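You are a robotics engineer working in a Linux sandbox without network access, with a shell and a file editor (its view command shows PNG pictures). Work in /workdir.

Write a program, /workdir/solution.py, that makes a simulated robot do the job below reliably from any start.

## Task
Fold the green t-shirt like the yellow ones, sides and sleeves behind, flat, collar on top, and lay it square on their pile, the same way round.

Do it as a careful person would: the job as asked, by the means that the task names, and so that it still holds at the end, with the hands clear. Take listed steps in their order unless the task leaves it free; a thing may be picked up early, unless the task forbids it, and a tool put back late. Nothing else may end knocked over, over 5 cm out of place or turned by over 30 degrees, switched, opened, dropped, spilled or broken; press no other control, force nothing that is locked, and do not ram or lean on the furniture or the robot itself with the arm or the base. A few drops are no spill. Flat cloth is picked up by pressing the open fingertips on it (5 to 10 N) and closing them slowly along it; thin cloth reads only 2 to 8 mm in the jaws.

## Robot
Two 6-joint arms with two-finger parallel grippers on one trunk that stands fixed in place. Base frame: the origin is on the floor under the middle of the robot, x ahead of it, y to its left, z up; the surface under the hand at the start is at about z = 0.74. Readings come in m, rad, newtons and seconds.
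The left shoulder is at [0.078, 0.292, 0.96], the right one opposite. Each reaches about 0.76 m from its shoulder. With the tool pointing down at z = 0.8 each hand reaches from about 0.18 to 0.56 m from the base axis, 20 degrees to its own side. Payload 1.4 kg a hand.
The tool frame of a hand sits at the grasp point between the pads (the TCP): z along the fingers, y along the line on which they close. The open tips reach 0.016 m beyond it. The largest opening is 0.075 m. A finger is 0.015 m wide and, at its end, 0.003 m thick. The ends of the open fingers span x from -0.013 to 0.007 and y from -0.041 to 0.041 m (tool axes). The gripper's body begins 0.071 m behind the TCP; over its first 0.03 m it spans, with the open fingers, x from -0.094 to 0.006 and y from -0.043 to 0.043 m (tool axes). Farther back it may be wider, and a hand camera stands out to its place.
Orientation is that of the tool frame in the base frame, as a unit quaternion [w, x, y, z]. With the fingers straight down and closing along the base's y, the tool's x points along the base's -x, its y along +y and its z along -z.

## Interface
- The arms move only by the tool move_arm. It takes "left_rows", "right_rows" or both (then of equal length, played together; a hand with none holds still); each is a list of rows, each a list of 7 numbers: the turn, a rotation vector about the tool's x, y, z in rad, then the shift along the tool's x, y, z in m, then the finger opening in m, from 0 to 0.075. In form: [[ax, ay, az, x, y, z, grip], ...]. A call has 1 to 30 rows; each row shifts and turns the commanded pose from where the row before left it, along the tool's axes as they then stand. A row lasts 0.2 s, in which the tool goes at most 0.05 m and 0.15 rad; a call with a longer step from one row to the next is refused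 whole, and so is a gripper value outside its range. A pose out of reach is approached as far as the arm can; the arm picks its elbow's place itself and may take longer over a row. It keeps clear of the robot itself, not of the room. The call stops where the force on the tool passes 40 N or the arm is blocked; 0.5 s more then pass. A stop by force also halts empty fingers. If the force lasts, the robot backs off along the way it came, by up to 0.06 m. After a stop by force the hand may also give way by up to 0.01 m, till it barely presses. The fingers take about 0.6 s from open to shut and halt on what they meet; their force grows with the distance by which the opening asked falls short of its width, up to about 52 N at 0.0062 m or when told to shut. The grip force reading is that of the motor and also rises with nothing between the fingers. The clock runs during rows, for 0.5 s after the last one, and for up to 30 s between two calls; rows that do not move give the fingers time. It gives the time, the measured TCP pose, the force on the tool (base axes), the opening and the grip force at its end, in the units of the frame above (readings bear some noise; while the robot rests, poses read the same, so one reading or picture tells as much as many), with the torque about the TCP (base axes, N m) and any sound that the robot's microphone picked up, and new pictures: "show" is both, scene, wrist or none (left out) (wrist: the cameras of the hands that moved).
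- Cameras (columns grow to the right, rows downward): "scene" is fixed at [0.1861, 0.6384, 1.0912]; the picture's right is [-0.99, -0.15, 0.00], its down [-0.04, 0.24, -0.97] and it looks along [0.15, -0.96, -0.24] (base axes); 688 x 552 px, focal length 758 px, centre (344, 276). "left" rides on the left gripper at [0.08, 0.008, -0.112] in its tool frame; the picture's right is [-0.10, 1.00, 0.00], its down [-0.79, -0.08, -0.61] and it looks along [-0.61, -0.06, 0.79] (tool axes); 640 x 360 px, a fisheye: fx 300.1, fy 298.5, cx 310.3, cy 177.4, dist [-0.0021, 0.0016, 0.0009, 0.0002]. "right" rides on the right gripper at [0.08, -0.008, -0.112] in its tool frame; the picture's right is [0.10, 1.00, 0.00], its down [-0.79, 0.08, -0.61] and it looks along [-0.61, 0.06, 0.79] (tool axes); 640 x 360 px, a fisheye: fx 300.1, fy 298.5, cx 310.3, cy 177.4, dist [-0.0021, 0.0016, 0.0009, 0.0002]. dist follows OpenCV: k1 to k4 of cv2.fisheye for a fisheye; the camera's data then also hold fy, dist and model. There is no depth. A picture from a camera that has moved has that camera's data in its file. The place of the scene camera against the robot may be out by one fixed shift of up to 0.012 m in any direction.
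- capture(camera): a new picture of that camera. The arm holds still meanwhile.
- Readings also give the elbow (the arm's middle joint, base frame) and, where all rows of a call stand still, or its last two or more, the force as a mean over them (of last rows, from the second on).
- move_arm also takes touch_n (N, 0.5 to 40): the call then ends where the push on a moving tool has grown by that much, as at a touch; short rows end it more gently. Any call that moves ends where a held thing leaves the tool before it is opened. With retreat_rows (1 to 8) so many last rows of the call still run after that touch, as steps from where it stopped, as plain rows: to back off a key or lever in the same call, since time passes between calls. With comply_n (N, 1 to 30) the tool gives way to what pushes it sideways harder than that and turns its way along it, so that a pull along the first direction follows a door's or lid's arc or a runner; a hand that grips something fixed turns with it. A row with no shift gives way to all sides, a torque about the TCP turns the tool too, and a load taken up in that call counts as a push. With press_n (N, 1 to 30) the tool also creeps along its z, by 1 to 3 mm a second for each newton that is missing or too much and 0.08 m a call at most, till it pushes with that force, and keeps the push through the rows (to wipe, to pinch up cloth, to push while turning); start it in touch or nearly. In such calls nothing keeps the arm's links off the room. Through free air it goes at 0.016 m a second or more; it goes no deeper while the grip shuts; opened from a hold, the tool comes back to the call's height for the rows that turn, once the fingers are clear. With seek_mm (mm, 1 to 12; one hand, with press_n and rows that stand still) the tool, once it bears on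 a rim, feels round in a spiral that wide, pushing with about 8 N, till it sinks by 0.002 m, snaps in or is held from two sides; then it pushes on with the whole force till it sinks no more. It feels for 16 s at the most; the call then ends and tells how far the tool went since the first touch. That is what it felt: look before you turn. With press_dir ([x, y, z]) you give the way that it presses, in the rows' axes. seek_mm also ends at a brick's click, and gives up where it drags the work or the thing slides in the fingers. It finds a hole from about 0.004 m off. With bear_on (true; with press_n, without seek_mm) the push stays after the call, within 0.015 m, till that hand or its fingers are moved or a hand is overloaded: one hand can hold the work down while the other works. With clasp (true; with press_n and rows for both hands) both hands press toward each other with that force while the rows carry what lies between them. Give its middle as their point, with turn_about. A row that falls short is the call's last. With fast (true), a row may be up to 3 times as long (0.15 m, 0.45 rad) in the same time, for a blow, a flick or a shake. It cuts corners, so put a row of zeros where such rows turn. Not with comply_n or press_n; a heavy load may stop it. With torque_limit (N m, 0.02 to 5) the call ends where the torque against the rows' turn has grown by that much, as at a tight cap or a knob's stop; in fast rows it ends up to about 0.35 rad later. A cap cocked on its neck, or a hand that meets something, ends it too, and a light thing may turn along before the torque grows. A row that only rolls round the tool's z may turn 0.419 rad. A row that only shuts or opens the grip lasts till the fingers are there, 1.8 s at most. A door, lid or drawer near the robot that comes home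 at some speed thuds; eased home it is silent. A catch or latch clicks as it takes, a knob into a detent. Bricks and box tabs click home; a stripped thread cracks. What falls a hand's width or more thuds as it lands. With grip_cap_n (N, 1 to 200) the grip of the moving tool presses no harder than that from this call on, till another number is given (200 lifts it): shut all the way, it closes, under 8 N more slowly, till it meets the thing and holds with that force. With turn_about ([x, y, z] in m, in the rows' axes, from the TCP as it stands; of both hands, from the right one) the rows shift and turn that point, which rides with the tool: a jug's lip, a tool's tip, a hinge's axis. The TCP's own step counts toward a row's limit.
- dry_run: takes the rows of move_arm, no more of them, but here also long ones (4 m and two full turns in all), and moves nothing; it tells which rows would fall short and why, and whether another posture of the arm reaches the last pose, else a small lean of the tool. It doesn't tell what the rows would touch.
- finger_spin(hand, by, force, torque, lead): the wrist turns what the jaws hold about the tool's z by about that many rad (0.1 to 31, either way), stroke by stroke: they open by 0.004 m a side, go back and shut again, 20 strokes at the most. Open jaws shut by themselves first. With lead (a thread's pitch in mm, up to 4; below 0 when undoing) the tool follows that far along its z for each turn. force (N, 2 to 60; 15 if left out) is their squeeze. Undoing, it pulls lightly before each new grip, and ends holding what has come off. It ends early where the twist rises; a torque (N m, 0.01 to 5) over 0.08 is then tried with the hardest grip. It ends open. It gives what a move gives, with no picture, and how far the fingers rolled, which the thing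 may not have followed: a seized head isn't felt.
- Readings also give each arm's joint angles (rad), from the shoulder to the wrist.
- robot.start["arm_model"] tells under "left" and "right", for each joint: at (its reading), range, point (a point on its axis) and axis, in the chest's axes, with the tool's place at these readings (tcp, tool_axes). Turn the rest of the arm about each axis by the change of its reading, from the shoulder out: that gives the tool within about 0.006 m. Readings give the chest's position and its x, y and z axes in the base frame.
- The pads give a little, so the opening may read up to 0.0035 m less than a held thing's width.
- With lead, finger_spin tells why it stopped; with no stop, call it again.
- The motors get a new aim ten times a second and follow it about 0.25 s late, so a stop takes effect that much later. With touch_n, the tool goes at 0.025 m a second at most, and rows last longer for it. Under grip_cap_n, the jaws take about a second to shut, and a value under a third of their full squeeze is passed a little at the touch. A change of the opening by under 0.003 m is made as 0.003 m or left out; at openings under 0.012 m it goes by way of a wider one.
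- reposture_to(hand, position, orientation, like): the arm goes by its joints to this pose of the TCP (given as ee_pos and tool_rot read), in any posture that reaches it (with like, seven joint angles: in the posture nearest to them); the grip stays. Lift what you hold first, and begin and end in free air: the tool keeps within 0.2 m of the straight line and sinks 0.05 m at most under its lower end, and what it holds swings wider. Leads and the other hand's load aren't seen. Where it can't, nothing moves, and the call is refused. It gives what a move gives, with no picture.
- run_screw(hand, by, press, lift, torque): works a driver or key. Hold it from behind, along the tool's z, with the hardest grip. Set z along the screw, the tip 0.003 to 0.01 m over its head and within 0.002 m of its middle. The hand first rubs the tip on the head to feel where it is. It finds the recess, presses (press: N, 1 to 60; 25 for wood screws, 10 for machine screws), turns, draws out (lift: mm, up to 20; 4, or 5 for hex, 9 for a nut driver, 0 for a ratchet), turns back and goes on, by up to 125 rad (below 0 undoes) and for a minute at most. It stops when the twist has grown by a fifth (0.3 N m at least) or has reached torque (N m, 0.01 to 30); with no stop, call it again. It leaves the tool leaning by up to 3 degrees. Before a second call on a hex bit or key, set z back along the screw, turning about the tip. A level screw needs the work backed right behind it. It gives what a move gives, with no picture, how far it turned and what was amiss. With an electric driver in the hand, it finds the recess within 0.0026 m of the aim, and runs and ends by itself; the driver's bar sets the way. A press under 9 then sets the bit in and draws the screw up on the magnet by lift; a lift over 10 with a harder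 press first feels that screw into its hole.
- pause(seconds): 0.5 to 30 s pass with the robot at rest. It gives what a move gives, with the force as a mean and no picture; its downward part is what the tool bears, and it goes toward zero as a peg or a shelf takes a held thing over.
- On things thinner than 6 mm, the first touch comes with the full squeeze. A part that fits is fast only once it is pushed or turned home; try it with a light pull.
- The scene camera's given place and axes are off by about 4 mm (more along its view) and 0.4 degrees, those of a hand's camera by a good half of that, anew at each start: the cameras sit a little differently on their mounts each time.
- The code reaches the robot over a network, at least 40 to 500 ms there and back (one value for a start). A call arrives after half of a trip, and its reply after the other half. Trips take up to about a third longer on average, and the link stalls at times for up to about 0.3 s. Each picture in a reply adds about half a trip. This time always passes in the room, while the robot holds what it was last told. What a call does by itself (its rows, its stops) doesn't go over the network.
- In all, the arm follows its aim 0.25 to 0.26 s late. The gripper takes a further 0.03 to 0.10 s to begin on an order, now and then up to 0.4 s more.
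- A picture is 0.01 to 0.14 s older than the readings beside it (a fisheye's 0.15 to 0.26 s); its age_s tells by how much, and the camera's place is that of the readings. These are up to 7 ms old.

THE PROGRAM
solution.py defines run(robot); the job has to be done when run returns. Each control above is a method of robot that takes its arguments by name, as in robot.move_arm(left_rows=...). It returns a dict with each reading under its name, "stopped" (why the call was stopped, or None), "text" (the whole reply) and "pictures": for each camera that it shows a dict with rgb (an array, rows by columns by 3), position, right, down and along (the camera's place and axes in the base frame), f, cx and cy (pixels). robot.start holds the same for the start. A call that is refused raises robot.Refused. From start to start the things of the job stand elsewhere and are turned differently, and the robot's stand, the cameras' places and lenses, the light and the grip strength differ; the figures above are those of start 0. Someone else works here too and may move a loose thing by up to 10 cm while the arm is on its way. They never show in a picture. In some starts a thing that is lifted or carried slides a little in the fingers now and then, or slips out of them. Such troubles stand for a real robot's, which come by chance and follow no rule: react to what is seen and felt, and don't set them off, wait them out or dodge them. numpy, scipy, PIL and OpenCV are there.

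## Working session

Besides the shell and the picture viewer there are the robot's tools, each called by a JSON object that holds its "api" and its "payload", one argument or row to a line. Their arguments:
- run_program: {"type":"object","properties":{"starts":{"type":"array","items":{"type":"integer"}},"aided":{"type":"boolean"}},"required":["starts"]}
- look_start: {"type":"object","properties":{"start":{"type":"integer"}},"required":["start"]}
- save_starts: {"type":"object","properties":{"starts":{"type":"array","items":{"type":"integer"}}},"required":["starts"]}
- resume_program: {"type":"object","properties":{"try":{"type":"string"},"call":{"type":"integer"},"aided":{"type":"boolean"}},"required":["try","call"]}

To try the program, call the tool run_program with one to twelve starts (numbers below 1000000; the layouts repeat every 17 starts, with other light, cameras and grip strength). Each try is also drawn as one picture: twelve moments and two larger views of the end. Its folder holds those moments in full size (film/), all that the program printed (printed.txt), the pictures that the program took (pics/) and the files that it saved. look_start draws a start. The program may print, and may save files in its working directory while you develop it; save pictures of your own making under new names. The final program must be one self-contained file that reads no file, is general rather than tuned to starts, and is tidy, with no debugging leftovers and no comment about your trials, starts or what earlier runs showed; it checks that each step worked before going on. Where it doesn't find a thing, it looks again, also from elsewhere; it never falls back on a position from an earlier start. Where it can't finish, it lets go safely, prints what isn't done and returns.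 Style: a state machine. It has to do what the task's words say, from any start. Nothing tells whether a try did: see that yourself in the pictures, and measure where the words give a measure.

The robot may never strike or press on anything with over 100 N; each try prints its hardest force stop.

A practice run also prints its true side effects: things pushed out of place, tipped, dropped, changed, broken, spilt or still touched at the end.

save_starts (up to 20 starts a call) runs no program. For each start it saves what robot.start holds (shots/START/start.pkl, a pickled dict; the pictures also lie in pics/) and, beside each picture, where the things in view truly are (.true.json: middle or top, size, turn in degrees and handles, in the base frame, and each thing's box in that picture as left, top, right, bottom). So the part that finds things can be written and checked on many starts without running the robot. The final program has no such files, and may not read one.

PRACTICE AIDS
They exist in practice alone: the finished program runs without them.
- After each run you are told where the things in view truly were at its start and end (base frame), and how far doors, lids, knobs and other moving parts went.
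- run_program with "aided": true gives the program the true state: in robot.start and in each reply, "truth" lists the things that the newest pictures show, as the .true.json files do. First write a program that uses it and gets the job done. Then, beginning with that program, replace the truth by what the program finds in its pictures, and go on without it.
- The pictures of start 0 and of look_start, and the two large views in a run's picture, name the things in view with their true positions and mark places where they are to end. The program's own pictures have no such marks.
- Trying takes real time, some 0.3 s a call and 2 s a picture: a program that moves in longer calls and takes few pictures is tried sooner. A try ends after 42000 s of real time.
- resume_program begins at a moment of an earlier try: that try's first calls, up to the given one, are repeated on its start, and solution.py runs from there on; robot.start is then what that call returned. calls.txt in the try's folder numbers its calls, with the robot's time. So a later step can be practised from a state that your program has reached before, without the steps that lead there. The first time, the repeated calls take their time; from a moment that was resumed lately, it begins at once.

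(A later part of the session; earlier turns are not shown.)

```bash
cd /workdir && cat src/c_hands.py
```

```text
# ------------------------------------------------------------------ handling cloth

OPEN = 0.075
# Degrees of heading, tilt and lean that are cheap to give: none, with both fingertips on the table, in the air.
FIXED, LEVEL, LOOSE = [0.1, 0.1, 0.1], [12, 1.2, 15], [22, 17, 25]


def mirrored(pose, hand):
    """A pose given for the left hand, for either hand."""
    return np.array(pose, float) * [1, SIDE[hand], 1, SIDE[hand], SIDE[hand], 1]


PARKED = {hand: mirrored([0.46, 0.33, 0.93, 0, 0, 10], hand) for hand in HANDS}
HOME = {hand: mirrored([0.34, 0.12, 0.96, 0, 0, 0], hand) for hand in HANDS}


def arc(first, last, height, count=11):
    """A path that rises steeply from one pose and sinks steeply to another."""
    time = np.linspace(0, 1, count)
    share = 0.5 * time + 0.25 * (1 - np.cos(np.pi * time))
    path = first + np.outer(share, last - first)
    path[:, 2] += height * (1 - abs(2 * share - 1) ** 1.4) ** (1 / 1.4)
    return path


def tow_path(first, last, pile, foot, count=24):
    """Places, headings and heights that take a towed corner from one spot on the table to another on the pile.

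    The cloth follows like a trailer, whose drawbar is the shorter the higher the corner is held."""
    reach, height, sharpest = 0.61, 0.145, 50

    def drive(x):
        step, spots = x[0] / count, [[*first.origin, np.radians(first.heading), 0.025]]
        for i, steering in enumerate(np.radians(blend(x[1:], count))):
            east, north, heading, lift = spots[-1]
            turning = np.sin(steering) * step / (0.165 - 0.4 * lift)
            course = heading + turning / 2 + steering
            place = np.array([east + step * np.cos(course), north + step * np.sin(course), TABLE])
            lift = min(np.interp(pile.distance(place), [0.03, 0.15], [height, 0.025]),
                       pile.height + 0.028 + 1.3 * step * (count - 1 - i))
            spots.append([*place[:2], heading + turning, lift])
        spots = np.array(spots)
        return spots[:, :2], np.degrees(spots[:, 2]), spots[:, 3]

    def residuals(x):
        places, headings, _ = drive(x)
        too_far = np.maximum(np.linalg.norm(places - foot, axis=1) - reach, 0)
        past_corner = np.maximum(((pile.local(places) - [0.11, 0.1]) * [1, -1]).min(1), 0)
        return np.r_[(places[-1] - last.origin) / 0.0005, headings[-1] - last.heading, too_far / 0.01,
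                     past_corner / 0.015, x[0] / 0.2, x[1:] / 40, np.maximum(abs(x[1:]) - sharpest, 0) / 5,
                     np.diff(x[1:]) / 25]

    steering = np.clip((last.heading - first.heading) / 4, -45, 45)
    guess = np.r_[np.linalg.norm(last.origin - first.origin) * (1 + abs(steering) / 120), [steering] * 5]
    return drive(least_squares(residuals, guess, x_scale=[0.1] + [20] * 5, max_nfev=40).x)


class Hands(Body):
    """Looks, presses, pinches, carries and lets go."""

    def go(self, goals, grip=None):
        for _ in range(2):
            if self.travel(goals, grip):
                return
        idle = {hand: PARKED[hand] for hand in HANDS}
        if not (self.travel(idle, grip) and self.travel(goals, grip)):
            raise Failed("an arm found no free way")

    def views(self, hands):
        self.call({hand: [[0.0] * 6 + [self.arms[hand].grip]] for hand in hands}, show="wrist")
        return [View(self, hand, self.reply["pictures"][hand]) for hand in hands]

    def look(self, poses, opening):
        paths, _ = self.plan({hand: np.array([pose], float) for hand, pose in poses.items()}, [[15, 10, 8]])
        self.go({hand: path[0] for hand, path in paths.items()}, opening)
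        return self.views(poses)

    def here(self, hand, heading=0):
        """The hand's place as measured and its angles as told, with the heading nearest to the given one."""
        arm = self.arms[hand]
        pose = np.r_[self.pose(hand)[:3], to_pose(*arm.as_true(arm.place, arm.frame))[3:]]
        pose[3] = heading + wrapped(pose[3] - heading)
        return pose

    def rise(self, hands, by=0.04):
        wishes = {hand: np.array([self.here(hand), raised(self.here(hand), by)]) for hand in hands}
        self.follow({hand: path[1:] for hand, path in self.plan(wishes, [FIXED, [8, 8, 8]])[0].items()})

    def hover(self, paths, level, opening):
        """Go a little above the places on this level where the paths begin."""
        wishes = {hand: np.array([np.r_[path[0, :2], level + 0.04, path[0, 3:]]]) for hand, path in paths.items()}
        self.go({hand: path[0] for hand, path in self.plan(wishes, [[3, 3, 3]])[0].items()}, opening)

    def downward(self, hands, force):
        """The options that make these hands press straight down."""
        push = -sum(self.arms[hand].frame[2] for hand in hands)
        return {"press_n": force, "press_dir": (push / np.linalg.norm(push)).tolist()}

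    def press(self, poses, level, force, opening):
        """Set the open fingertips down on cloth that is expected at this level."""
        paths = {}
        for hand, pose in poses.items():
            low = np.r_[pose[:2], level + 0.003 + 0.01 * abs(np.sin(np.radians(pose[5]))), pose[3:]]
            paths[hand] = np.array([raised(low, 0.022), low])
        if not self.follow(paths, grip=opening, step=0.014):
            raise Failed("a hand did not get down to the cloth")
        for rows in (5, 3, 3):
            self.still(paths, [opening] * rows, **self.downward(paths, force))
            paths = [hand for hand in paths if self.reply[hand + "_wrist_force"][2] < 0.4 * force]
            if not paths:
                break

    def slide(self, paths, force, opening):
        """Press on the spread cloth and push it along the paths."""
        self.hover(paths, CLOTH + 0.005, opening)
        for view in self.views(paths):
            if not view.sample(view.masks["green"], paths[view.hand][None, :1, :2], CLOTH).all():
                raise Failed("the cloth is not where it was")
        self.press({hand: path[0] for hand, path in paths.items()}, CLOTH, force, opening)
        for hand, path in paths.items():
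            path[:, 2] = self.pose(hand)[2] - 0.003
        self.follow({hand: path[1:] for hand, path in paths.items()}, step=0.014, **self.downward(paths, force))
        self.rise(paths)

    def pinch(self, paths, edges, opening, level=CLOTH, onto=onto_rim, tries=3, force=7):
        """Pinch the cloth's rim where the paths begin, and return the paths from where it is held.

        edges are the spots on the rim there, with u outward. A hand that misses takes a deeper bite."""
        paths = {hand: path.copy() for hand, path in paths.items()}
        edges, empty = dict(edges), list(paths)
        self.hover(paths, level, min(opening + 0.016, OPEN))
        for deeper in 0.004 * np.arange(tries):
            for view in self.views(empty):
                hand = view.hand
                seen = onto(rim_points([view], level), edges[hand])
                if seen is None:
                    raise Failed("the cloth's edge is not where it was")
                paths[hand][:, :2] += seen.origin - edges[hand].origin
                edges[hand] = seen
            outward = {hand: np.r_[edges[hand].axes[:, 0], 0, 0, 0, 0] for hand in empty}
            self.press({hand: paths[hand][0] - deeper * outward[hand] for hand in empty}, level, force, opening)
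            self.still(empty, [0.0])
            for hand in filter(self.holds, empty):
                paths[hand] += np.outer(np.linspace(-deeper, 2.5 * deeper, len(paths[hand])), outward[hand])
            empty = [hand for hand in empty if not self.holds(hand)]
            if not empty:
                return paths
            opening = min(opening + 0.008, OPEN)
            self.rise(empty)
            self.still(empty, [opening])
        for hand in set(paths) - set(empty):
            self.rise([hand], 0.012)
            self.release({hand: edges[hand].shift(0.025, 0, 0.008)})
        raise Failed("the fingers got no hold of the cloth")

    def carry(self, paths, step=0.025):
        """Follow the paths with cloth in the hands. Returns whether it arrived in all of them."""
        return self.follow({hand: path[1:] for hand, path in paths.items()}, step=step) and all(map(self.holds, paths))

    def catch_up(self, hand, goal):
        """Make up for the way by which the soft arm has fallen short of its goal."""
        short = goal[:3] - self.pose(hand)[:3]
        if np.linalg.norm(short) > 0.004:
            self.follow({hand: np.array([goal + np.r_[short, 0, 0, 0]])})

    def release(self, wipes, opening=0.02):
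        """Open the fingers a little and draw them off by the wipes, which lays the pinched rim down flat."""
        self.still(wipes, [opening])
        wishes = {}
        for hand, wipe in wipes.items():
            clear = self.here(hand) + np.r_[wipe, 0, 0, 0]
            wishes[hand] = np.array([self.here(hand), clear, raised(clear, 0.03)])
        paths, _ = self.plan(wishes, [FIXED, [15, 15, 15], LOOSE])
        if not self.follow({hand: path[1:] for hand, path in paths.items()}, step=0.025):
            for hand in wipes:
                self.rise([hand])

    def let_go(self):
        """Open both hands gently and lift those that are down at the cloth."""
        for hand in HANDS:
            if self.arms[hand].grip < 0.02:
                self.still([hand], [0.025])
            if self.pose(hand)[2] < TABLE + 0.08:
                self.rise([hand], 0.06)
```

```bash
cd /workdir && cat src/d_job.py
```

```text
# ------------------------------------------------------------------ the job

HALF_WIDTH = 0.085      # of the shirt with its sides folded in
LENGTH = 0.396          # from the hem to the collar's tips
ROLL = 0.01             # height of the rim where the cloth is folded
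CORNERS = np.array([[-.5, -.5], [.5, -.5], [.5, .5], [-.5, .5]])
SHEAR = 0.009           # the upper half creeps sideways by this much when the shirt is folded and towed
SHORT = 0.042           # the tow ends this far short, which leaves room for a last, measured pull


class Job:
    """The state machine. Each state does one step, checks it, and returns the next state."""

    pull_tilt, pull_inside, pull_opening = 12, 0.014, 0.042

    def __init__(self, robot):
        self.hands = Hands(robot)
        self.seen = [View(self.hands, hand, robot.start["pictures"][hand]) for hand in HANDS]
        self.table_edge = self.shirt = self.neck = self.hem = self.bulge = self.pack = self.size = None
        self.spread = ["right", "left"]     # the sides that are not folded in yet
        self.visits = {}

    def run(self):
        # For each state: how often it may be entered, and where to go on when it fails.
        rules = {self.survey: (3, self.survey),
                 self.check_shirt: (12, self.check_shirt),
                 self.centre: (4, self.check_shirt),
                 self.fold_side: (6, self.check_shirt),
                 self.check_strip: (10, self.check_strip),
                 self.tuck: (4, self.check_strip),
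                 self.fold_half: (4, self.check_strip),
                 self.check_pack: (8, self.check_pack),
                 self.tow: (4, self.check_pack),
                 self.check_pile: (8, self.check_pack),
                 self.square: (3, self.check_pile)}
        state = self.survey
        while state is not None:
            most, fallback = rules[state]
            self.visits[state] = self.tried(state) + 1
            if self.tried(state) > most:
                print(f"Not done: the shirt is not folded and square on the pile; the step '{state.__name__}' did not work.")
                break
            try:
                state = state()
            except (Failed, self.hands.robot.Refused) as error:
                print(f"{state.__name__}: {error}")
                state = fallback
                self.hands.let_go()
        self.hands.travel(HOME, OPEN)

    def tried(self, state):
        return self.visits.get(state, 0)

    @property
    def pile(self):
        return self.hands.pile

    # Looking

    def look_over(self, place):
        """Both hands look down on the table round this place."""
        shift = np.r_[np.clip(place - np.array([0.43, 0]), [-0.08, -0.05], [0.04, 0.05]), 0, 0, 0, 0]
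        poses = {hand: [0.43, 0.17, 0.98, -78, 10, -5] if hand in self.spread else [0.43, 0.145, 0.96, -78, 10, 2]
                 for hand in HANDS}
        self.seen = self.hands.look({hand: mirrored(pose, hand) + shift for hand, pose in poses.items()}, 0.02)
        return self.seen

    def look_round(self, place):
        """The right hand looks down on this place from two opposite sides."""
        out = Spot(*place, bearing(place - self.hands.arms["right"].foot))
        poses = [out.pose(-0.05, -side * 0.03, 0.28, 85 * side, -12 * side, -10) for side in (1, -1)]
        poses.sort(key=lambda pose: abs(pose[3] - self.hands.here("right", out.heading)[3]))
        self.seen = [self.hands.look({"right": pose}, OPEN)[0] for pose in poses]
        return self.seen

    def set_pile(self, views):
        pile = find_pile(views)
        if pile is None:
            raise Failed("the pile is not in sight")
        self.hands.pile = pile

    def set_pack(self, near, level):
        pack, size = find_pack(self.look_round(near), self.pack, level + ROLL)
        if pack is None:
            raise Failed("the folded shirt is not in sight")
        self.pack, self.size = pack, size

    def outline(self):
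        """The shirt's outline with the sides folded so far."""
        low, high = (SIDE[side] * (1 if side in self.spread else HALF_WIDTH) for side in ("right", "left"))
        return np.clip(SHIRT, [-1, low], [1, high])

    def locate(self):
        """Look again where the shirt lies."""
        views, outline = self.look_over(self.shirt.world([0.2, 0])), self.outline()
        rough, score = search(views, "green", CLOTH, outline, self.shirt.heading + np.arange(-30, 31, 3))
        if score < 0.4:
            raise Failed("the green shirt is not in sight")
        self.shirt = fit_part(rim_points(views, CLOTH), rough, outline, [0.2, 0], 0.3)

    def work_spot(self):
        """Where both hands reach all of the shirt, and it lies on the table and clear of the pile."""
        rim = blend(SHIRT, 60)
        for y in np.arange(0.008, 0.1, 0.008):
            spot = Spot(np.clip(self.table_edge + 0.016, 0.25, 0.275), y, -1)
            if self.pile.distance(np.c_[spot.world(rim), [TABLE] * len(rim)]).min() > 0.022:
                break
        return spot.moved(0, -0.012) if self.spread == ["left"] else spot

    def off_centre(self):
        hem, collar = self.work_spot().local(self.shirt.world([[0, 0], [LENGTH, 0]]))
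        slack = 1 + 0.3 * self.tried(self.centre) + 0.5 * (2 - len(self.spread))
        return max(abs(hem[0]) / 0.018, abs(hem[1]) / 0.025, abs(collar[1]) / 0.035) > slack

    # States

    def survey(self):
        """Find the shirt and the pile; each new try looks from elsewhere."""
        aside = [(0, 0), (0.07, 0.08), (-0.04, -0.08)][self.tried(self.survey) - 1]
        views = self.seen + self.hands.look({"left": [0.37 + aside[0], 0.06 + aside[1], 0.96, -10, 0, 0],
                                             "right": [0.33 + aside[0], -0.40 + aside[1], 1.0, -5, 0, 0]}, OPEN)
        rough, score = search(views, "yellow", PILE_RIM, FOLDED)
        if score < 0.2:
            raise Failed("the pile is not in sight")
        pile_views = self.look_round(rough.origin)
        self.shirt = find_shirt(views + self.look_over(np.add([0.43, 0], aside)))
        if self.shirt is None:
            raise Failed("the green shirt is not in sight")
        self.table_edge = find_table_edge(self.seen)
        self.set_pile(pile_views)
        return self.centre if self.off_centre() else self.fold_side

    def check_shirt(self):
        self.locate()
        return self.centre if self.off_centre() else self.fold_side if self.spread else self.check_strip

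    def centre(self):
        """Slide the shirt to the work spot, pressing where it is drawn rather than pushed."""
        shirt, goal = self.shirt, self.work_spot()
        cloth = np.mgrid[0.02:0.38:0.04, -0.14:0.15:0.04].reshape(2, -1).T
        moves = shirt.local(goal.world(cloth)) - cloth
        moves /= np.linalg.norm(moves, axis=1, keepdims=True) + 0.01

        def pushing(u):
            offsets = cloth - np.c_[0 * cloth[:, 0] + u, 0.115 * np.sign(cloth[:, 1])]
            return (np.linalg.norm(offsets, axis=1) + (offsets * moves).sum(1)).sum()

        def way(hand, u):
            k, v = SIDE[hand], 0.115 if hand in self.spread else 0.062
            first, last = (spot.pose(u, k * v, 0, -45 * k) for spot in (shirt, goal))
            return blend([first, last + 0.1 * (last - first)], 7)

        choices = [{hand: way(hand, u) for hand in HANDS} for u in sorted((0.05, 0.13, 0.22, 0.3), key=pushing)]
        self.hands.slide(self.hands.best_plan(choices, [[25, 1, 20]] * 2), 6, 0.045)
        self.shirt = goal
        return self.check_shirt

    def fold_side(self):
        """Fold one side onto the back: its own hand takes the cuff, the other one the hem's corner."""
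        side = self.spread[0]
        k, other, points = SIDE[side], OTHER[side], rim_points(self.seen, CLOTH)
        sleeve = fit_part(points, self.shirt, SHIRT, [0.285, k * 0.21], 0.07)
        hem = fit_part(points, self.shirt, SHIRT, [0.02, k * 0.14], 0.07)
        edges = {side: sleeve.moved(0.283, k * 0.2275, k * 121), other: hem.moved(0.024, k * 0.1505, k * 90)}
        cuff = arc(edges[side].pose(-0.007, 0, 0, -90 * k, 0, 5),
                   self.shirt.pose(0.273, -k * 0.011, 0.02, -20 * k, 15 * k, 10), 0.115)
        choices = [{side: cuff, other: arc(edges[other].pose(-0.007, 0, 0, (about - 90) * k),
                                           hem.pose(0.024, k * 0.037, 0.016, about * k, tilt * k), 0.045)}
                   for about, tilt in ((0, 15), (165, -15))]
        paths = self.hands.pinch(self.hands.best_plan(choices, [LEVEL, LOOSE, LOOSE]), edges, 0.028)
        self.spread.pop(0)
        self.lay_over(paths, dict.fromkeys([other, side], self.shirt.shift(0, -k * 0.03, 0.016)))
        return self.check_shirt if self.spread else self.check_strip

    def lay_over(self, paths, wipes):
        """Carry a flap over and let it go. If that is cut short, the hands that still hold finish one by one."""
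        hands = self.hands
        if hands.carry(paths):
            hands.release(wipes)
            return
        for hand in sorted(wipes, key=hands.holds):
            if hands.holds(hand):
                path = paths[hand]
                done = np.linalg.norm(path[:-1, :3] - hands.pose(hand)[:3], axis=1).argmin()
                rest = blend(np.vstack([hands.here(hand, path[done, 3]), path[done + 1:]]), len(path))
                hands.carry(hands.plan({hand: rest}, [FIXED, LOOSE, LOOSE])[0])
            hands.release({hand: wipes[hand]})
            hands.travel({hand: PARKED[hand]})

    def check_strip(self):
        """With both sides folded in, nothing may stand out sideways."""
        self.locate()
        self.neck = fit_part(rim_points(self.seen, CLOTH), self.shirt, SHIRT, [0.39, 0], 0.065)
        local = np.vstack([points[SIDE[view.hand] * points[:, 1] > 0] for view in self.seen
                           for points in [self.shirt.local(rim_points([view], TABLE + ROLL))]])
        local = local[(abs(local - [0.2, 0]) < [0.24, 0.27]).all(1)]
        lower = local[abs(local[:, 0] - 0.07) < 0.05, 1]
        sides, end = [lower[k * lower > 0.045] for k in (1, -1)], local[(abs(local) < [0.035, 0.06]).all(1), 0]
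        if min(map(len, [*sides, end])) < 3:
            raise Failed("the shirt's hem is not in sight")
        self.hem = self.shirt.moved(np.median(end), sum(map(np.median, sides)) / 2)
        self.bulge = local[np.argsort(abs(local[:, 1]))[-3]]
        if abs(self.bulge[1]) > HALF_WIDTH + 0.028 and self.tried(self.tuck) < 4:
            return self.tuck
        return self.centre if self.off_centre() else self.fold_half

    def tuck(self):
        """Fold in what still stands out."""
        u, v = self.bulge
        hand = "left" if v > 0 else "right"
        k, u = SIDE[hand], max(u, 0.028) if u < 0.2 else u - 0.012
        edge = self.shirt.moved(u, v, 90 * k)
        edge = onto_rim(rim_points(self.seen, CLOTH), edge, 0.01, 0.04) or edge
        beyond = abs(self.shirt.local(edge.origin)[1]) - HALF_WIDTH
        path = arc(edge.pose(-0.007, 0, 0, -90 * k),
                   self.shirt.pose(u, k * min(HALF_WIDTH + 0.03 - beyond, 0.055), 0.018, 0, 15 * k), 0.65 * beyond)
        self.hands.go({OTHER[hand]: PARKED[OTHER[hand]]})
        paths = self.hands.best_plan([{hand: path}], [LEVEL, LOOSE, LOOSE])
        self.lay_over(self.hands.pinch(paths, {hand: edge}, 0.028), {hand: edge.shift(-0.03, 0, 0.016)})
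        return self.check_strip

    def fold_half(self):
        """Take the shoulders and lay them on the hem, which brings the front and the collar to the top."""
        hands, hem = self.hands, self.hem.moved(0, -SHEAR)
        edges = {hand: self.neck.moved(0.381, k * 0.073, k * 15) for hand, k in SIDE.items()}
        opening, landing = (0.033, 0.008) if self.tried(self.fold_half) == 1 else (0.039, 0.02)

        def onto(points, spot):
            return onto_shoulder(points, spot, np.sign(self.neck.local(spot.origin)[1]))

        def plan():
            wishes, span = {}, np.linalg.norm(edges["left"].origin - edges["right"].origin)
            for hand, k in SIDE.items():
                first = edges[hand].pose(-0.003 - opening / 2, 0, 0, -90 * k, 0, 20)
                last = hem.pose(landing, k * (span / 2 - 0.005), 0.03, -95 * k, 20 * k, 25)
                wishes[hand] = first + np.outer(blend([0, 0.07, 0.26, 0.5, 0.77, 1], 16), last - first)
                wishes[hand][:, 2] += blend([0, 0.068, 0.129, 0.15, 0.088, 0], 16)
            return hands.best_plan([wishes], [LEVEL, LOOSE, LOOSE])

        hands.hover(plan(), CLOTH, opening + 0.016)
        for view in hands.views(HANDS):
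            edges[view.hand] = onto(rim_points([view], CLOTH), edges[view.hand])
        if None in edges.values():
            raise Failed("a shoulder is not where it was")
        paths = hands.pinch(plan(), edges, opening, onto=onto, tries=1, force=9)
        if not hands.carry(paths, 0.028):
            done = np.linalg.norm(paths["right"][:, :3] - hands.pose("right")[:3], axis=1).argmin()
            if done < 12 or not hands.reply["stopped"] and not all(map(hands.holds, HANDS)):
                hands.follow({hand: raised(path[done::-1], 0.008) for hand, path in paths.items()})
                hands.release({hand: self.neck.shift(0.02, 0, 0.016) for hand in HANDS})
                raise Failed("the shoulders did not get over, and were laid back")
            hands.follow({hand: path[done:] for hand, path in paths.items()})
        hands.release({hand: hem.shift(-0.032, 0.01 * k, 0.016) for hand, k in SIDE.items()}, 0.024)
        self.pack = hem.moved(0.08, 0, 180)
        return self.check_pack

    def check_pack(self):
        """The shirt has to be folded in half. Look where it and the pile are now."""
        self.hands.go({"left": PARKED["left"]})
        if not self.tried(self.tow):
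            self.set_pile(self.look_round(self.pile.origin))
        self.set_pack(self.pack.origin, TABLE)
        if self.size[0] > 0.8 * LENGTH and not self.tried(self.tow):
            return self.check_strip
        return self.check_pile if np.linalg.norm(self.pile.local(self.pack.origin)) < 0.08 else self.tow

    def tow(self):
        """Draw the folded shirt by a corner of its fold round in a curve and up onto the pile."""
        hands, pack, pile = self.hands, self.pack, self.pile
        corner = onto_corner(rim_points(self.seen, TABLE + ROLL), pack.moved(*-self.size / 2, -135), 0.04, 0.06)
        if corner is None:
            raise Failed("the folded shirt's corner is not in sight")
        wish = corner.pose(-0.016, -0.008, 0, 75, 0, 8)
        paths = hands.best_plan([{"right": wish[None]}], [LEVEL])
        (aim,) = hands.pinch(paths, {"right": corner}, 0.052, TABLE + ROLL, onto_corner)["right"]
        start = hands.here("right")
        held = pack.local((wish + start - aim)[:2] - 0.01 * corner.axes[:, 0])
        turning = wrapped(pile.heading - pack.heading + 90) - 90
        first = Spot(*start[:2], pack.heading + bearing(held))
        last = Spot(*pile.world(held + [SHORT, 0]), first.heading + turning)
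        places, headings, heights = tow_path(first, last, pile, hands.arms["right"].foot)
        count = len(places)
        wish = np.c_[places, TABLE + heights, start[3] + headings - headings[0] + blend([0, 12, 12, 12, 12], count),
                     blend([0, 10, 25, 25, 20], count), [8] * count]
        wish[0] = start
        paths, _ = hands.plan({"right": wish}, [FIXED] + [[10, 20, 20]] * 6)
        arrived = hands.carry(paths, 0.022)
        if arrived:
            hands.catch_up("right", paths["right"][-1])
        done = np.linalg.norm(places - hands.pose("right")[:2], axis=1).argmin()
        towed = Spot(*places[done], headings[done])
        self.pack = towed.moved(-np.linalg.norm(held), 0, -bearing(held))
        hands.release({"right": towed.shift(0.04, 0, 0.012)}, 0.035)
        return self.check_pile if arrived else self.check_pack

    def check_pile(self):
        """The shirt has to lie square on the pile, the same way round, and be of its size."""
        self.set_pack(self.pile.origin, PILE_TOP)
        self.hands.pile = follow_pile(self.seen, self.pile)
        wanted = np.array([Pile.length, Pile.width])
        off = abs(self.pile.local(self.pack.world(CORNERS * self.size)) - CORNERS * wanted).max()
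        if off > 0.015 and self.tried(self.square) < 3 and self.pulls():
            return self.square
        print("Done: the folded shirt lies square on the pile." if max(off, *abs(self.size - wanted)) < 0.025 else
              "Not done: the folded shirt lies on the pile, but does not match it.",
              f"It measures {100 * self.size[1]:.1f} by {100 * self.size[0]:.1f} cm;",
              f"its edges are up to {100 * off:.1f} cm off the pile's.")
        return None

    def pulls(self):
        """Places on the fold, each with the pull there that would square the shirt better; the best comes first.

        Only the fold gives a hold on all layers. A pull moves the shirt along it and turns it by its moment."""
        drag_centre, gyration, weights, found = 0.015, 0.06, np.array([0.6, 1, 0.1]), []
        turning = wrapped(self.pile.heading - self.pack.heading)
        fold = self.pack.moved(-self.size[0] / 2, 0)
        midway = fold.moved(max(self.size[0] / 2 - 0.004, 0.092), 0, turning / 2)
        needed = weights * np.r_[midway.local(self.pile.origin), np.radians(turning)]
        for v in np.linspace(-0.06, 0.06, 13):
            hold = np.array([-0.077, v - drag_centre])
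            across = np.array([-hold[1], hold[0]])
            ways = np.radians(bearing(hold) + np.arange(-24, 25, 3))
            forces = np.c_[np.cos(ways), np.sin(ways)]
            motions = weights * np.c_[forces, forces @ across / gyration ** 2]
            motion = max(motions / np.linalg.norm(motions, axis=1, keepdims=True), key=needed.dot)
            motion = motion * max(motion @ needed, 0)
            gain = np.linalg.norm(needed) - max(np.linalg.norm(needed - motion), 0.003)
            if gain > 0.0035:
                *shift, angle = motion / weights
                found.append((gain - 0.02 * abs(v), fold.moved(0, v, 180), midway.axes @ (shift + angle * across)))
        return [pull[1:] for pull in sorted(found, key=lambda pull: -pull[0])]

    def square(self):
        """Pinch the shirt's fold and draw it into line with the pile."""
        hands = self.hands
        for edge, pull in self.pulls():
            choices = []
            for side in (1, -1):
                first = edge.pose(-self.pull_inside, 0, Pile.height + 0.008, 90 * side)
                last = first + np.r_[pull - 0.007 * edge.axes[:, 0], 0.015, 0, self.pull_tilt * side, 0]
                choices.append({"right": arc(first, last, 0.008, 5)})
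            try:
                paths = hands.best_plan(choices, [LEVEL, [5, 15, 15]])
            except Failed:
                continue
            paths = hands.pinch(paths, {"right": edge}, self.pull_opening, PILE_TOP + ROLL, onto_fold)
            if hands.carry(paths, 0.012):
                hands.catch_up("right", paths["right"][-1])
            hands.release({"right": edge.shift(0.04, 0, 0.012)}, 0.035)
            return self.check_pile
        raise Failed("the hand does not reach the shirt's fold")


def run(robot):
    Job(robot).run()
```

```bash
cd /workdir && cat dev/e16.py dev/harness.py && cat dev/tags.py && cat dev/lib.py && cat dev/c14.py && ls runs | tail -15
```

```text
class Trial(Job):
    def __init__(s,robot):
        super().__init__(robot); v=start_no()//17%12
        s.pull_tilt=[12,28][v%2]
        s.pull_inside,s.pull_opening=[(.014,.042),(.012,.036)][v//2%2]

# ---------------------------------------------------------------- development harness
import os as _os, pickle as _pickle, time as _time, sys as _sys
np.set_printoptions(precision=3, suppress=True, linewidth=200)
_out = None
def say(*a):
    global _out
    if _out is None: _out = open('say.txt', 'w')
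    _print(*a, file=_out, flush=True)
_print = print
def print(*a): _print(*a); say('PRINT', *a)
def start_no(): return int(_os.getcwd().split('start')[-1].split('_')[0])
def run_no(): return int(_os.getcwd().split('/')[-1].split('_')[0])
def truth(r, name):
    t = r.get('truth')
    if isinstance(t, dict): t = t.get('things')
    return [x for x in (t or []) if name in x['name']]
def mm(a): return str((np.asarray(a) * 1000).round().astype(int).tolist()).replace(' ', '')
Spot.__repr__ = lambda s: f'<{s.origin[0]:.3f},{s.origin[1]:.3f},{s.heading:.1f}>'
JOB = [None]
def tag():
    f, names = _sys._getframe(1), []
    while f: names.append(f.f_code.co_name); f = f.f_back
    names = [n for n in names[::-1] if hasattr(Job, n) or hasattr(Hands, n)]
    names = [n for n in names if n not in ('run', 'call', 'play', 'follow', 'travel', 'look', 'locate', 'look_over', 'look_round', 'lay_over', '__init__', 'set_pack')]
    names = [n for i, n in enumerate(names) if i == 0 or n != names[i - 1]]
    if names and JOB[0] and hasattr(JOB[0], names[0]): names[0] += str(JOB[0].tried(getattr(JOB[0], names[0])))
    return '.'.join(names)
class Spy:
    def __init__(s, robot):
        s.r = robot; s.start = robot.start; s.Refused = robot.Refused; s.log = []; s.t0 = _time.time(); s.body = None; s.last = robot.start; s.told = ''
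        s.keep(robot.start, 'start')
    def keep(s, r, t=None):
        d = {k: v for k, v in r.items() if k != 'text'}; d['tag'] = t or tag(); d.setdefault('pictures', None)
        if s.body:
            d['error'] = {h: a.error.copy() for h, a in s.body.arms.items()}
            d['job'] = {k: [*v.origin.tolist(), v.heading] for k, v in dict(vars(JOB[0]), pile=JOB[0].pile).items() if isinstance(v, Spot)}
        s.log.append(d)
    def move_arm(s, **kw):
        t = tag(); j = JOB[0]
        told = f'  KNOW shirt {j.shirt} neck {j.neck} pack {j.pack} pile {j.pile} bulge {getattr(j,"bulge",None)}'
        if told != s.told: say(told); s.told = told
        if any(t.endswith(e) for e in PICTURES): kw.setdefault('show', 'both' if t.endswith('carry') else 'wrist')
        r = s.r.move_arm(**kw); s.last = r; s.keep(r, t)
        n = len(kw.get('left_rows') or kw['right_rows'])
        msg = f"{len(s.log)-1} {t} n={n} t={r['time']:.1f} rt={_time.time()-s.t0:.0f}"
        old = s.body.reply; s.body.reply = r
        for h in HANDS:
            if kw.get(h + '_rows'):
                p = s.body.pose(h); dp = s.body.reading(h)[0] - s.body.arms[h].place
                msg += f" | {h[0]} {mm(p*[1,1,1,.001,.001,.001])} d{mm(dp)} F{mm(np.array(r[h+'_wrist_force'])/1000)} w={r[h+'_gripper_width']*1000:.1f}/{r[h+'_grasp_force']:.0f}"
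        s.body.reply = old
        say(msg)
        short = [k[:20] + ': ' + str(r[k]) for k in r if 'out of reach' in k]
        if r['stopped'] or short: say('  STOP', t, r['stopped'], short)
        g = truth(r, 'green')
        if g and r.get('pictures') and t.startswith('check'):
            y = [y for y in truth(r, 'yellow') if y['centre'][2] > .76]; g = g[0]
            S = Spot(*y[0]['centre'][:2], y[0]['yaw'] + 90) if 'pile' in t and y else j.pack or j.shirt
            for key in ('own_corners', 'corners'):
                P = np.array(g[key] + [g['neck']]); say('  RES', t, S, g['top_z'], key[:3], mm(np.c_[S.local(P), P[:, 2] - TABLE]))
        if t.endswith('views') and t.startswith('check'): s.save()
        return r
    def capture(s, camera):
        r = s.r.capture(camera=camera); d = dict(s.last); d.update(r); s.keep(d); return r
    def __getattr__(s, k): return getattr(s.r, k)
    def save(s): _pickle.dump(s.log, open('log.pkl', 'wb'))
PICTURES = ['pinch.press', 'pinch.still', 'carry']
def run(robot):
    spy = Spy(robot); job = JOB[0] = Trial(spy); spy.body = job.hands
    try: job.run()
    finally: spy.save()
import sys,glob,os,pickle,re
from PIL import Image,ImageDraw
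# usage: tags.py cols height runprefix starts(comma|all) "tag/cam[/crop]" ...
cols=int(sys.argv[1]); H=int(sys.argv[2]); ims=[]
runs=sorted(glob.glob(f'/workdir/runs/{sys.argv[3]}_*'),key=lambda r:int(re.findall(r'start(\d+)',r)[0]))
if sys.argv[4]!='all': runs=[r for r in runs if re.findall(r'start(\d+)',r)[0] in sys.argv[4].split(',')]
for r in runs:
    L=pickle.load(open(r+'/log.pkl','rb'))
    for a in sys.argv[5:]:
        tag,cam,*crop=a.split('/'); idx=-1
        if '#' in tag: tag,idx=tag.split('#'); idx=int(idx)
        c=[d for d in L if re.fullmatch(tag,d['tag']) and d['pictures'] and cam in d['pictures']]
        im=Image.fromarray(c[idx]['pictures'][cam]['rgb']) if c and idx<len(c) else Image.new('RGB',(640,360))
        if im.size==(688,552): im=im.crop((0,165,688,552)).resize((640,360))
        if crop: im=im.crop(tuple(map(int,crop[0].split(','))))
        im=im.resize((im.size[0]*H//im.size[1],H),Image.LANCZOS).point(lambda v:int(255*(v/255)**0.75))
        d=ImageDraw.Draw(im); t=re.findall(r'start(\d+)',r)[0]+' '+tag; d.rectangle((0,0,6*len(t)+4,11),fill='black'); d.text((2,0),t,fill='white'); ims.append(im)
rows=[ims[i:i+cols] for i in range(0,len(ims),cols)]
M=Image.new('RGB',(max(sum(i.size[0] for i in r) for r in rows),H*len(rows)))
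for j,r in enumerate(rows):
    x=0
    for im in r: M.paste(im,(x,H*j)); x+=im.size[0]
M.save('/workdir/dev/'+os.environ.get('O','v')+'.png'); print(M.size)
import sys,glob,re,pickle,os
exec(open('/workdir/src/a_motion.py').read()); exec(open('/workdir/src/b_camera.py').read())
np.set_printoptions(precision=3,suppress=True,linewidth=170)
def runs(pre,starts='all'):
    R=sorted(glob.glob(f'/workdir/runs/{pre}_*'),key=no); return [r for r in R if (starts=='all' or str(no(r)) in starts.split(',')) and os.path.exists(r+'/log.pkl')]
def no(r): return int(re.findall(r'start(\d+)',r)[0])
def load(r):
    L=pickle.load(open(r+'/log.pkl','rb'))
    for d in L: d['tag']=d['tag'].replace('.set_pack','')
    class R: start=L[0]
    b=Body(R)
    if len(L[-1]['error']['left'])==6:
        if not os.path.exists(r+'/cal.pkl'):
            S=[d for d in L if d['tag']=='survey1.views']; assert find_shirt([view(b,d,h) for d in [L[0],S[0],S[3]] for h in HANDS])
            pickle.dump({h:b.arms[h].error for h in HANDS},open(r+'/cal.pkl','wb'))
        L[-1]['error']=pickle.load(open(r+'/cal.pkl','rb'))
    for h in HANDS: b.arms[h].error=L[-1]['error'][h]
    return L,b
def view(b,d,h,err=None):
    b.reply=d
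    if err is not None: b.arms[h].error=err[h]
    return View(b,h,d['pictures'][h])
def views(L,b,tag,hands=HANDS):
    out=[]
    for h in hands:
        c=[d for d in L if re.fullmatch(tag,d['tag']) and d['pictures'] and h in d['pictures']]
        if c: out.append(view(b,c[-1],h,L[-1]['error']))
    return out
def truth(r,name):
    t=r.get('truth')
    if isinstance(t,dict): t=t.get('things')
    return [x for x in (t or []) if name in x['name']]
def shirt_truth(t):
    c=np.array(t['own_corners']+[t['neck']])[:,:2]
    M=np.array([[0,-.1507],[0,.1507],[.306,.2303],[.306,-.2303],[.385,0]])
    a=M-M.mean(0); b=c-c.mean(0); ang=np.arctan2((a[:,0]*b[:,1]-a[:,1]*b[:,0]).sum(),(a*b).sum())
    return Spot(*c.mean(0),np.degrees(ang)).moved(*-M.mean(0))
from lib import *
from PIL import Image
# usage: c14.py RUN starts cols tagregex...: top views of look_round pairs with find_pack box, pile outline and truth corners
ims=[]; res=.00105; N=280
for r in runs(sys.argv[1],sys.argv[2]):
    L,b=load(r)
    for tag in sys.argv[4:]:
        C=[d for d in L if re.fullmatch(tag+'.views',d['tag'])][-2:]
        if len(C)<2: ims.append(np.zeros((N,N,3),np.uint8)); continue
        V=[view(b,d,'right',L[-1]['error']) for d in C]; d=C[-1]; onp='pile' in d['tag']; z=TABLE+.010+.041*onp
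        S,size=find_pack(V,Spot(*d['job']['pile' if onp else 'pack']),z)
        Q=Pile(*d['job']['pile']); F=Q if onp or S is None else S
        P=F.world(np.dstack(np.mgrid[N//2:-N//2:-1,N//2:-N//2:-1])*res); P=np.dstack([P,P[...,0]*0+z]); im=np.zeros((N,N,3),np.uint8); best=np.full((N,N),-9.)
        for v in V:
            uv=v.pixels(P).astype(np.float32); i=cv2.remap(v.picture['rgb'],uv[...,0],uv[...,1],cv2.INTER_CUBIC)
            sc=cv2.remap(v.clear.astype(np.uint8),uv[...,0],uv[...,1],cv2.INTER_NEAREST)-np.linalg.norm(P-v.camera()[0],axis=-1); m=sc>best; im[m]=i[m]; best[m]=sc[m]
        im=(255*(im/255)**.75).astype(np.uint8); px=lambda q:(N//2-F.local(q)[:,::-1]/res).astype(np.int32)
        B=np.array([[-1,-1],[1,-1],[1,1],[-1,1]])/2
        if onp: cv2.polylines(im,[px(follow_pile(V,Q).world(B*[.199,.18]))],True,(255,120,0))
        if S is not None:
            cv2.polylines(im,[px(S.world(B*size))],True,(0,0,255)); cv2.putText(im,f'{size[0]*1000:.0f}x{size[1]*1000:.0f} {wrapped(S.heading-Q.heading*onp):.0f}',(2,N-4),0,.42,(0,0,160),1)
        cv2.putText(im,f'{no(r)} {d["tag"][:-6]}',(2,12),0,0.42,(255,0,255),1); ims.append(im)
cols=int(sys.argv[3]); ims+=[ims[0]*0]*(-len(ims)%cols)
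Image.fromarray(np.vstack([np.hstack(ims[i:i+cols]) for i in range(0,len(ims),cols)])).save(os.environ.get('O','v')+'.png')
020_start8325
020_start8343
020_start8363
021_start9190
021_start9206
021_start9215
021_start9237
021_start9255
021_start9277
021_start9290
021_start9303
021_start9330
021_start9343
021_start9365
021_start9380
```

```bash
cd /workdir/dev && OMP_NUM_THREADS=1 python c14.py 021 all 6 check_pack1 'check_pile.' 2>&1 | tail -70
```

```text
(no output)
```

```bash
cd /workdir/dev && OMP_NUM_THREADS=1 python c14.py 021 9190,9343,9206 4 check_pack1 check_pile1 check_pile2 check_pile3; O=v2 python tags.py 3 330 021 9343,9190,9206 'tow1.carry#0/scene' 'check_pile1.views#0/right' 'check_pile1.views#1/right'; grep -E "tow1|RES|square" ../runs/021_start9343/say.txt | tail -32
```

```text
(1758, 990)
  RES check_pack1.views <0.338,0.024,177.7> 0.779 own [[77,-1,8],[78,-23,8],[30,-40,9],[6,-34,21],[99,5,-14]]
  RES check_pack1.views <0.338,0.024,177.7> 0.779 cor [[113,-71,8],[102,77,4],[-77,73,19],[-69,-99,17],[99,5,-14]]
  RES check_pack1.views <0.338,0.024,177.7> 0.779 own [[77,-1,8],[78,-23,8],[30,-40,9],[6,-34,21],[99,5,-14]]
  RES check_pack1.views <0.338,0.024,177.7> 0.779 cor [[113,-71,8],[102,77,4],[-77,73,19],[-69,-99,17],[99,5,-14]]
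56 tow1.pinch.hover.go n=5 t=99.8 rt=1545 | r [405,107,789,120,-1,14] d[1,-2,0] F[-2,-4,0] w=68.5/0
57 tow1.pinch.views n=1 t=100.6 rt=1549 | r [405,110,790,120,-2,15] d[1,2,1] F[-4,-3,0] w=68.5/0
58 tow1.pinch.press n=3 t=101.9 rt=1565 | r [402,110,757,119,0,15] d[-3,-2,1] F[-3,-4,1] w=51.5/0
59 tow1.pinch.press.still n=5 t=103.5 rt=1615 | r [402,110,748,119,0,15] d[-3,-2,-7] F[0,-1,8] w=51.5/1
60 tow1.pinch.still n=1 t=105.1 rt=1674 | r [400,110,748,119,1,15] d[-4,-2,4] F[-2,-1,12] w=5.1/44
61 tow1.carry n=18 t=109.8 rt=1830 | r [589,-164,818,33,14,22] d[4,-1,-9] F[0,0,-1] w=4.6/43
62 tow1.carry n=18 t=114.1 rt=2025 | r [365,-335,806,-68,17,8] d[-3,3,-3] F[2,-1,-1] w=4.6/42
63 tow1.catch_up n=1 t=115.0 rt=2094 | r [373,-340,810,-69,18,9] d[2,1,-2] F[-1,0,0] w=4.6/42
64 tow1.release.still n=1 t=116.0 rt=2154 | r [374,-341,811,-70,19,9] d[3,0,-1] F[-2,1,0] w=34.5/0
65 tow1.release n=3 t=117.3 rt=2216 | r [344,-360,851,-70,19,10] d[7,-4,-1] F[0,0,0] w=34.5/0
  RES check_pile1.views <0.418,-0.289,-20.0> 0.84 own [[94,25,48],[94,0,50],[48,-18,50],[25,-9,58],[112,27,30]]
  RES check_pile1.views <0.418,-0.289,-20.0> 0.84 cor [[-45,-76,76],[118,-59,39],[94,108,36],[-41,62,47],[112,27,30]]
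  RES check_pile1.views <0.418,-0.289,-20.0> 0.84 own [[94,25,48],[94,0,50],[48,-18,50],[25,-9,58],[112,27,30]]
  RES check_pile1.views <0.418,-0.289,-20.0> 0.84 cor [[-45,-76,76],[118,-59,39],[94,108,36],[-41,62,47],[112,27,30]]
70 square1.pinch.hover.go n=12 t=126.6 rt=2255 | r [357,-297,834,-100,-2,1] d[-11,-3,2] F[0,0,1] w=57.5/0
71 square1.pinch.views n=1 t=127.4 rt=2268 | r [360,-298,833,-103,-1,1] d[-2,-2,1] F[0,0,0] w=57.5/0
72 square1.pinch.press n=3 t=128.7 rt=2310 | r [362,-294,795,-105,-1,0] d[-3,-1,1] F[0,0,1] w=41.6/0
73 square1.pinch.press.still n=5 t=130.4 rt=2393 | r [363,-294,785,-105,-1,0] d[-2,-1,-9] F[-2,-2,10] w=41.4/0
74 square1.pinch.still n=1 t=131.6 rt=2470 | r [371,-293,786,-105,1,0] d[5,1,5] F[-2,0,7] w=6.0/51
75 square1.carry n=5 t=133.2 rt=2551 | r [327,-283,800,-104,25,0] d[-11,3,-4] F[1,0,0] w=5.7/51
76 square1.catch_up n=1 t=134.1 rt=2588 | r [348,-289,809,-105,27,0] d[-2,1,1] F[-2,1,0] w=5.7/51
77 square1.release.still n=1 t=135.1 rt=2627 | r [348,-288,809,-105,27,0] d[-2,2,1] F[-1,0,2] w=34.5/0
78 square1.release n=3 t=136.4 rt=2669 | r [317,-273,857,-105,30,-1] d[7,5,6] F[-1,-1,-1] w=34.7/0
  RES check_pile2.views <0.418,-0.289,-20.0> 0.83 own [[61,0,49],[56,-24,50],[8,-34,50],[-15,-25,59],[81,-3,42]]
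  RES check_pile2.views <0.418,-0.289,-20.0> 0.83 cor [[-103,-75,56],[69,-91,49],[74,82,48],[-68,67,47],[81,-3,42]]
  RES check_pile2.views <0.418,-0.289,-20.0> 0.83 own [[61,0,49],[56,-24,50],[8,-34,50],[-15,-25,59],[81,-3,42]]
  RES check_pile2.views <0.418,-0.289,-20.0> 0.83 cor [[-103,-75,56],[69,-91,49],[74,82,48],[-68,67,47],[81,-3,42]]
PRINT Done: the folded shirt lies square on the pile. It measures 18.0 by 18.8 cm; its edges are up to 2.2 cm off the pile's.
```

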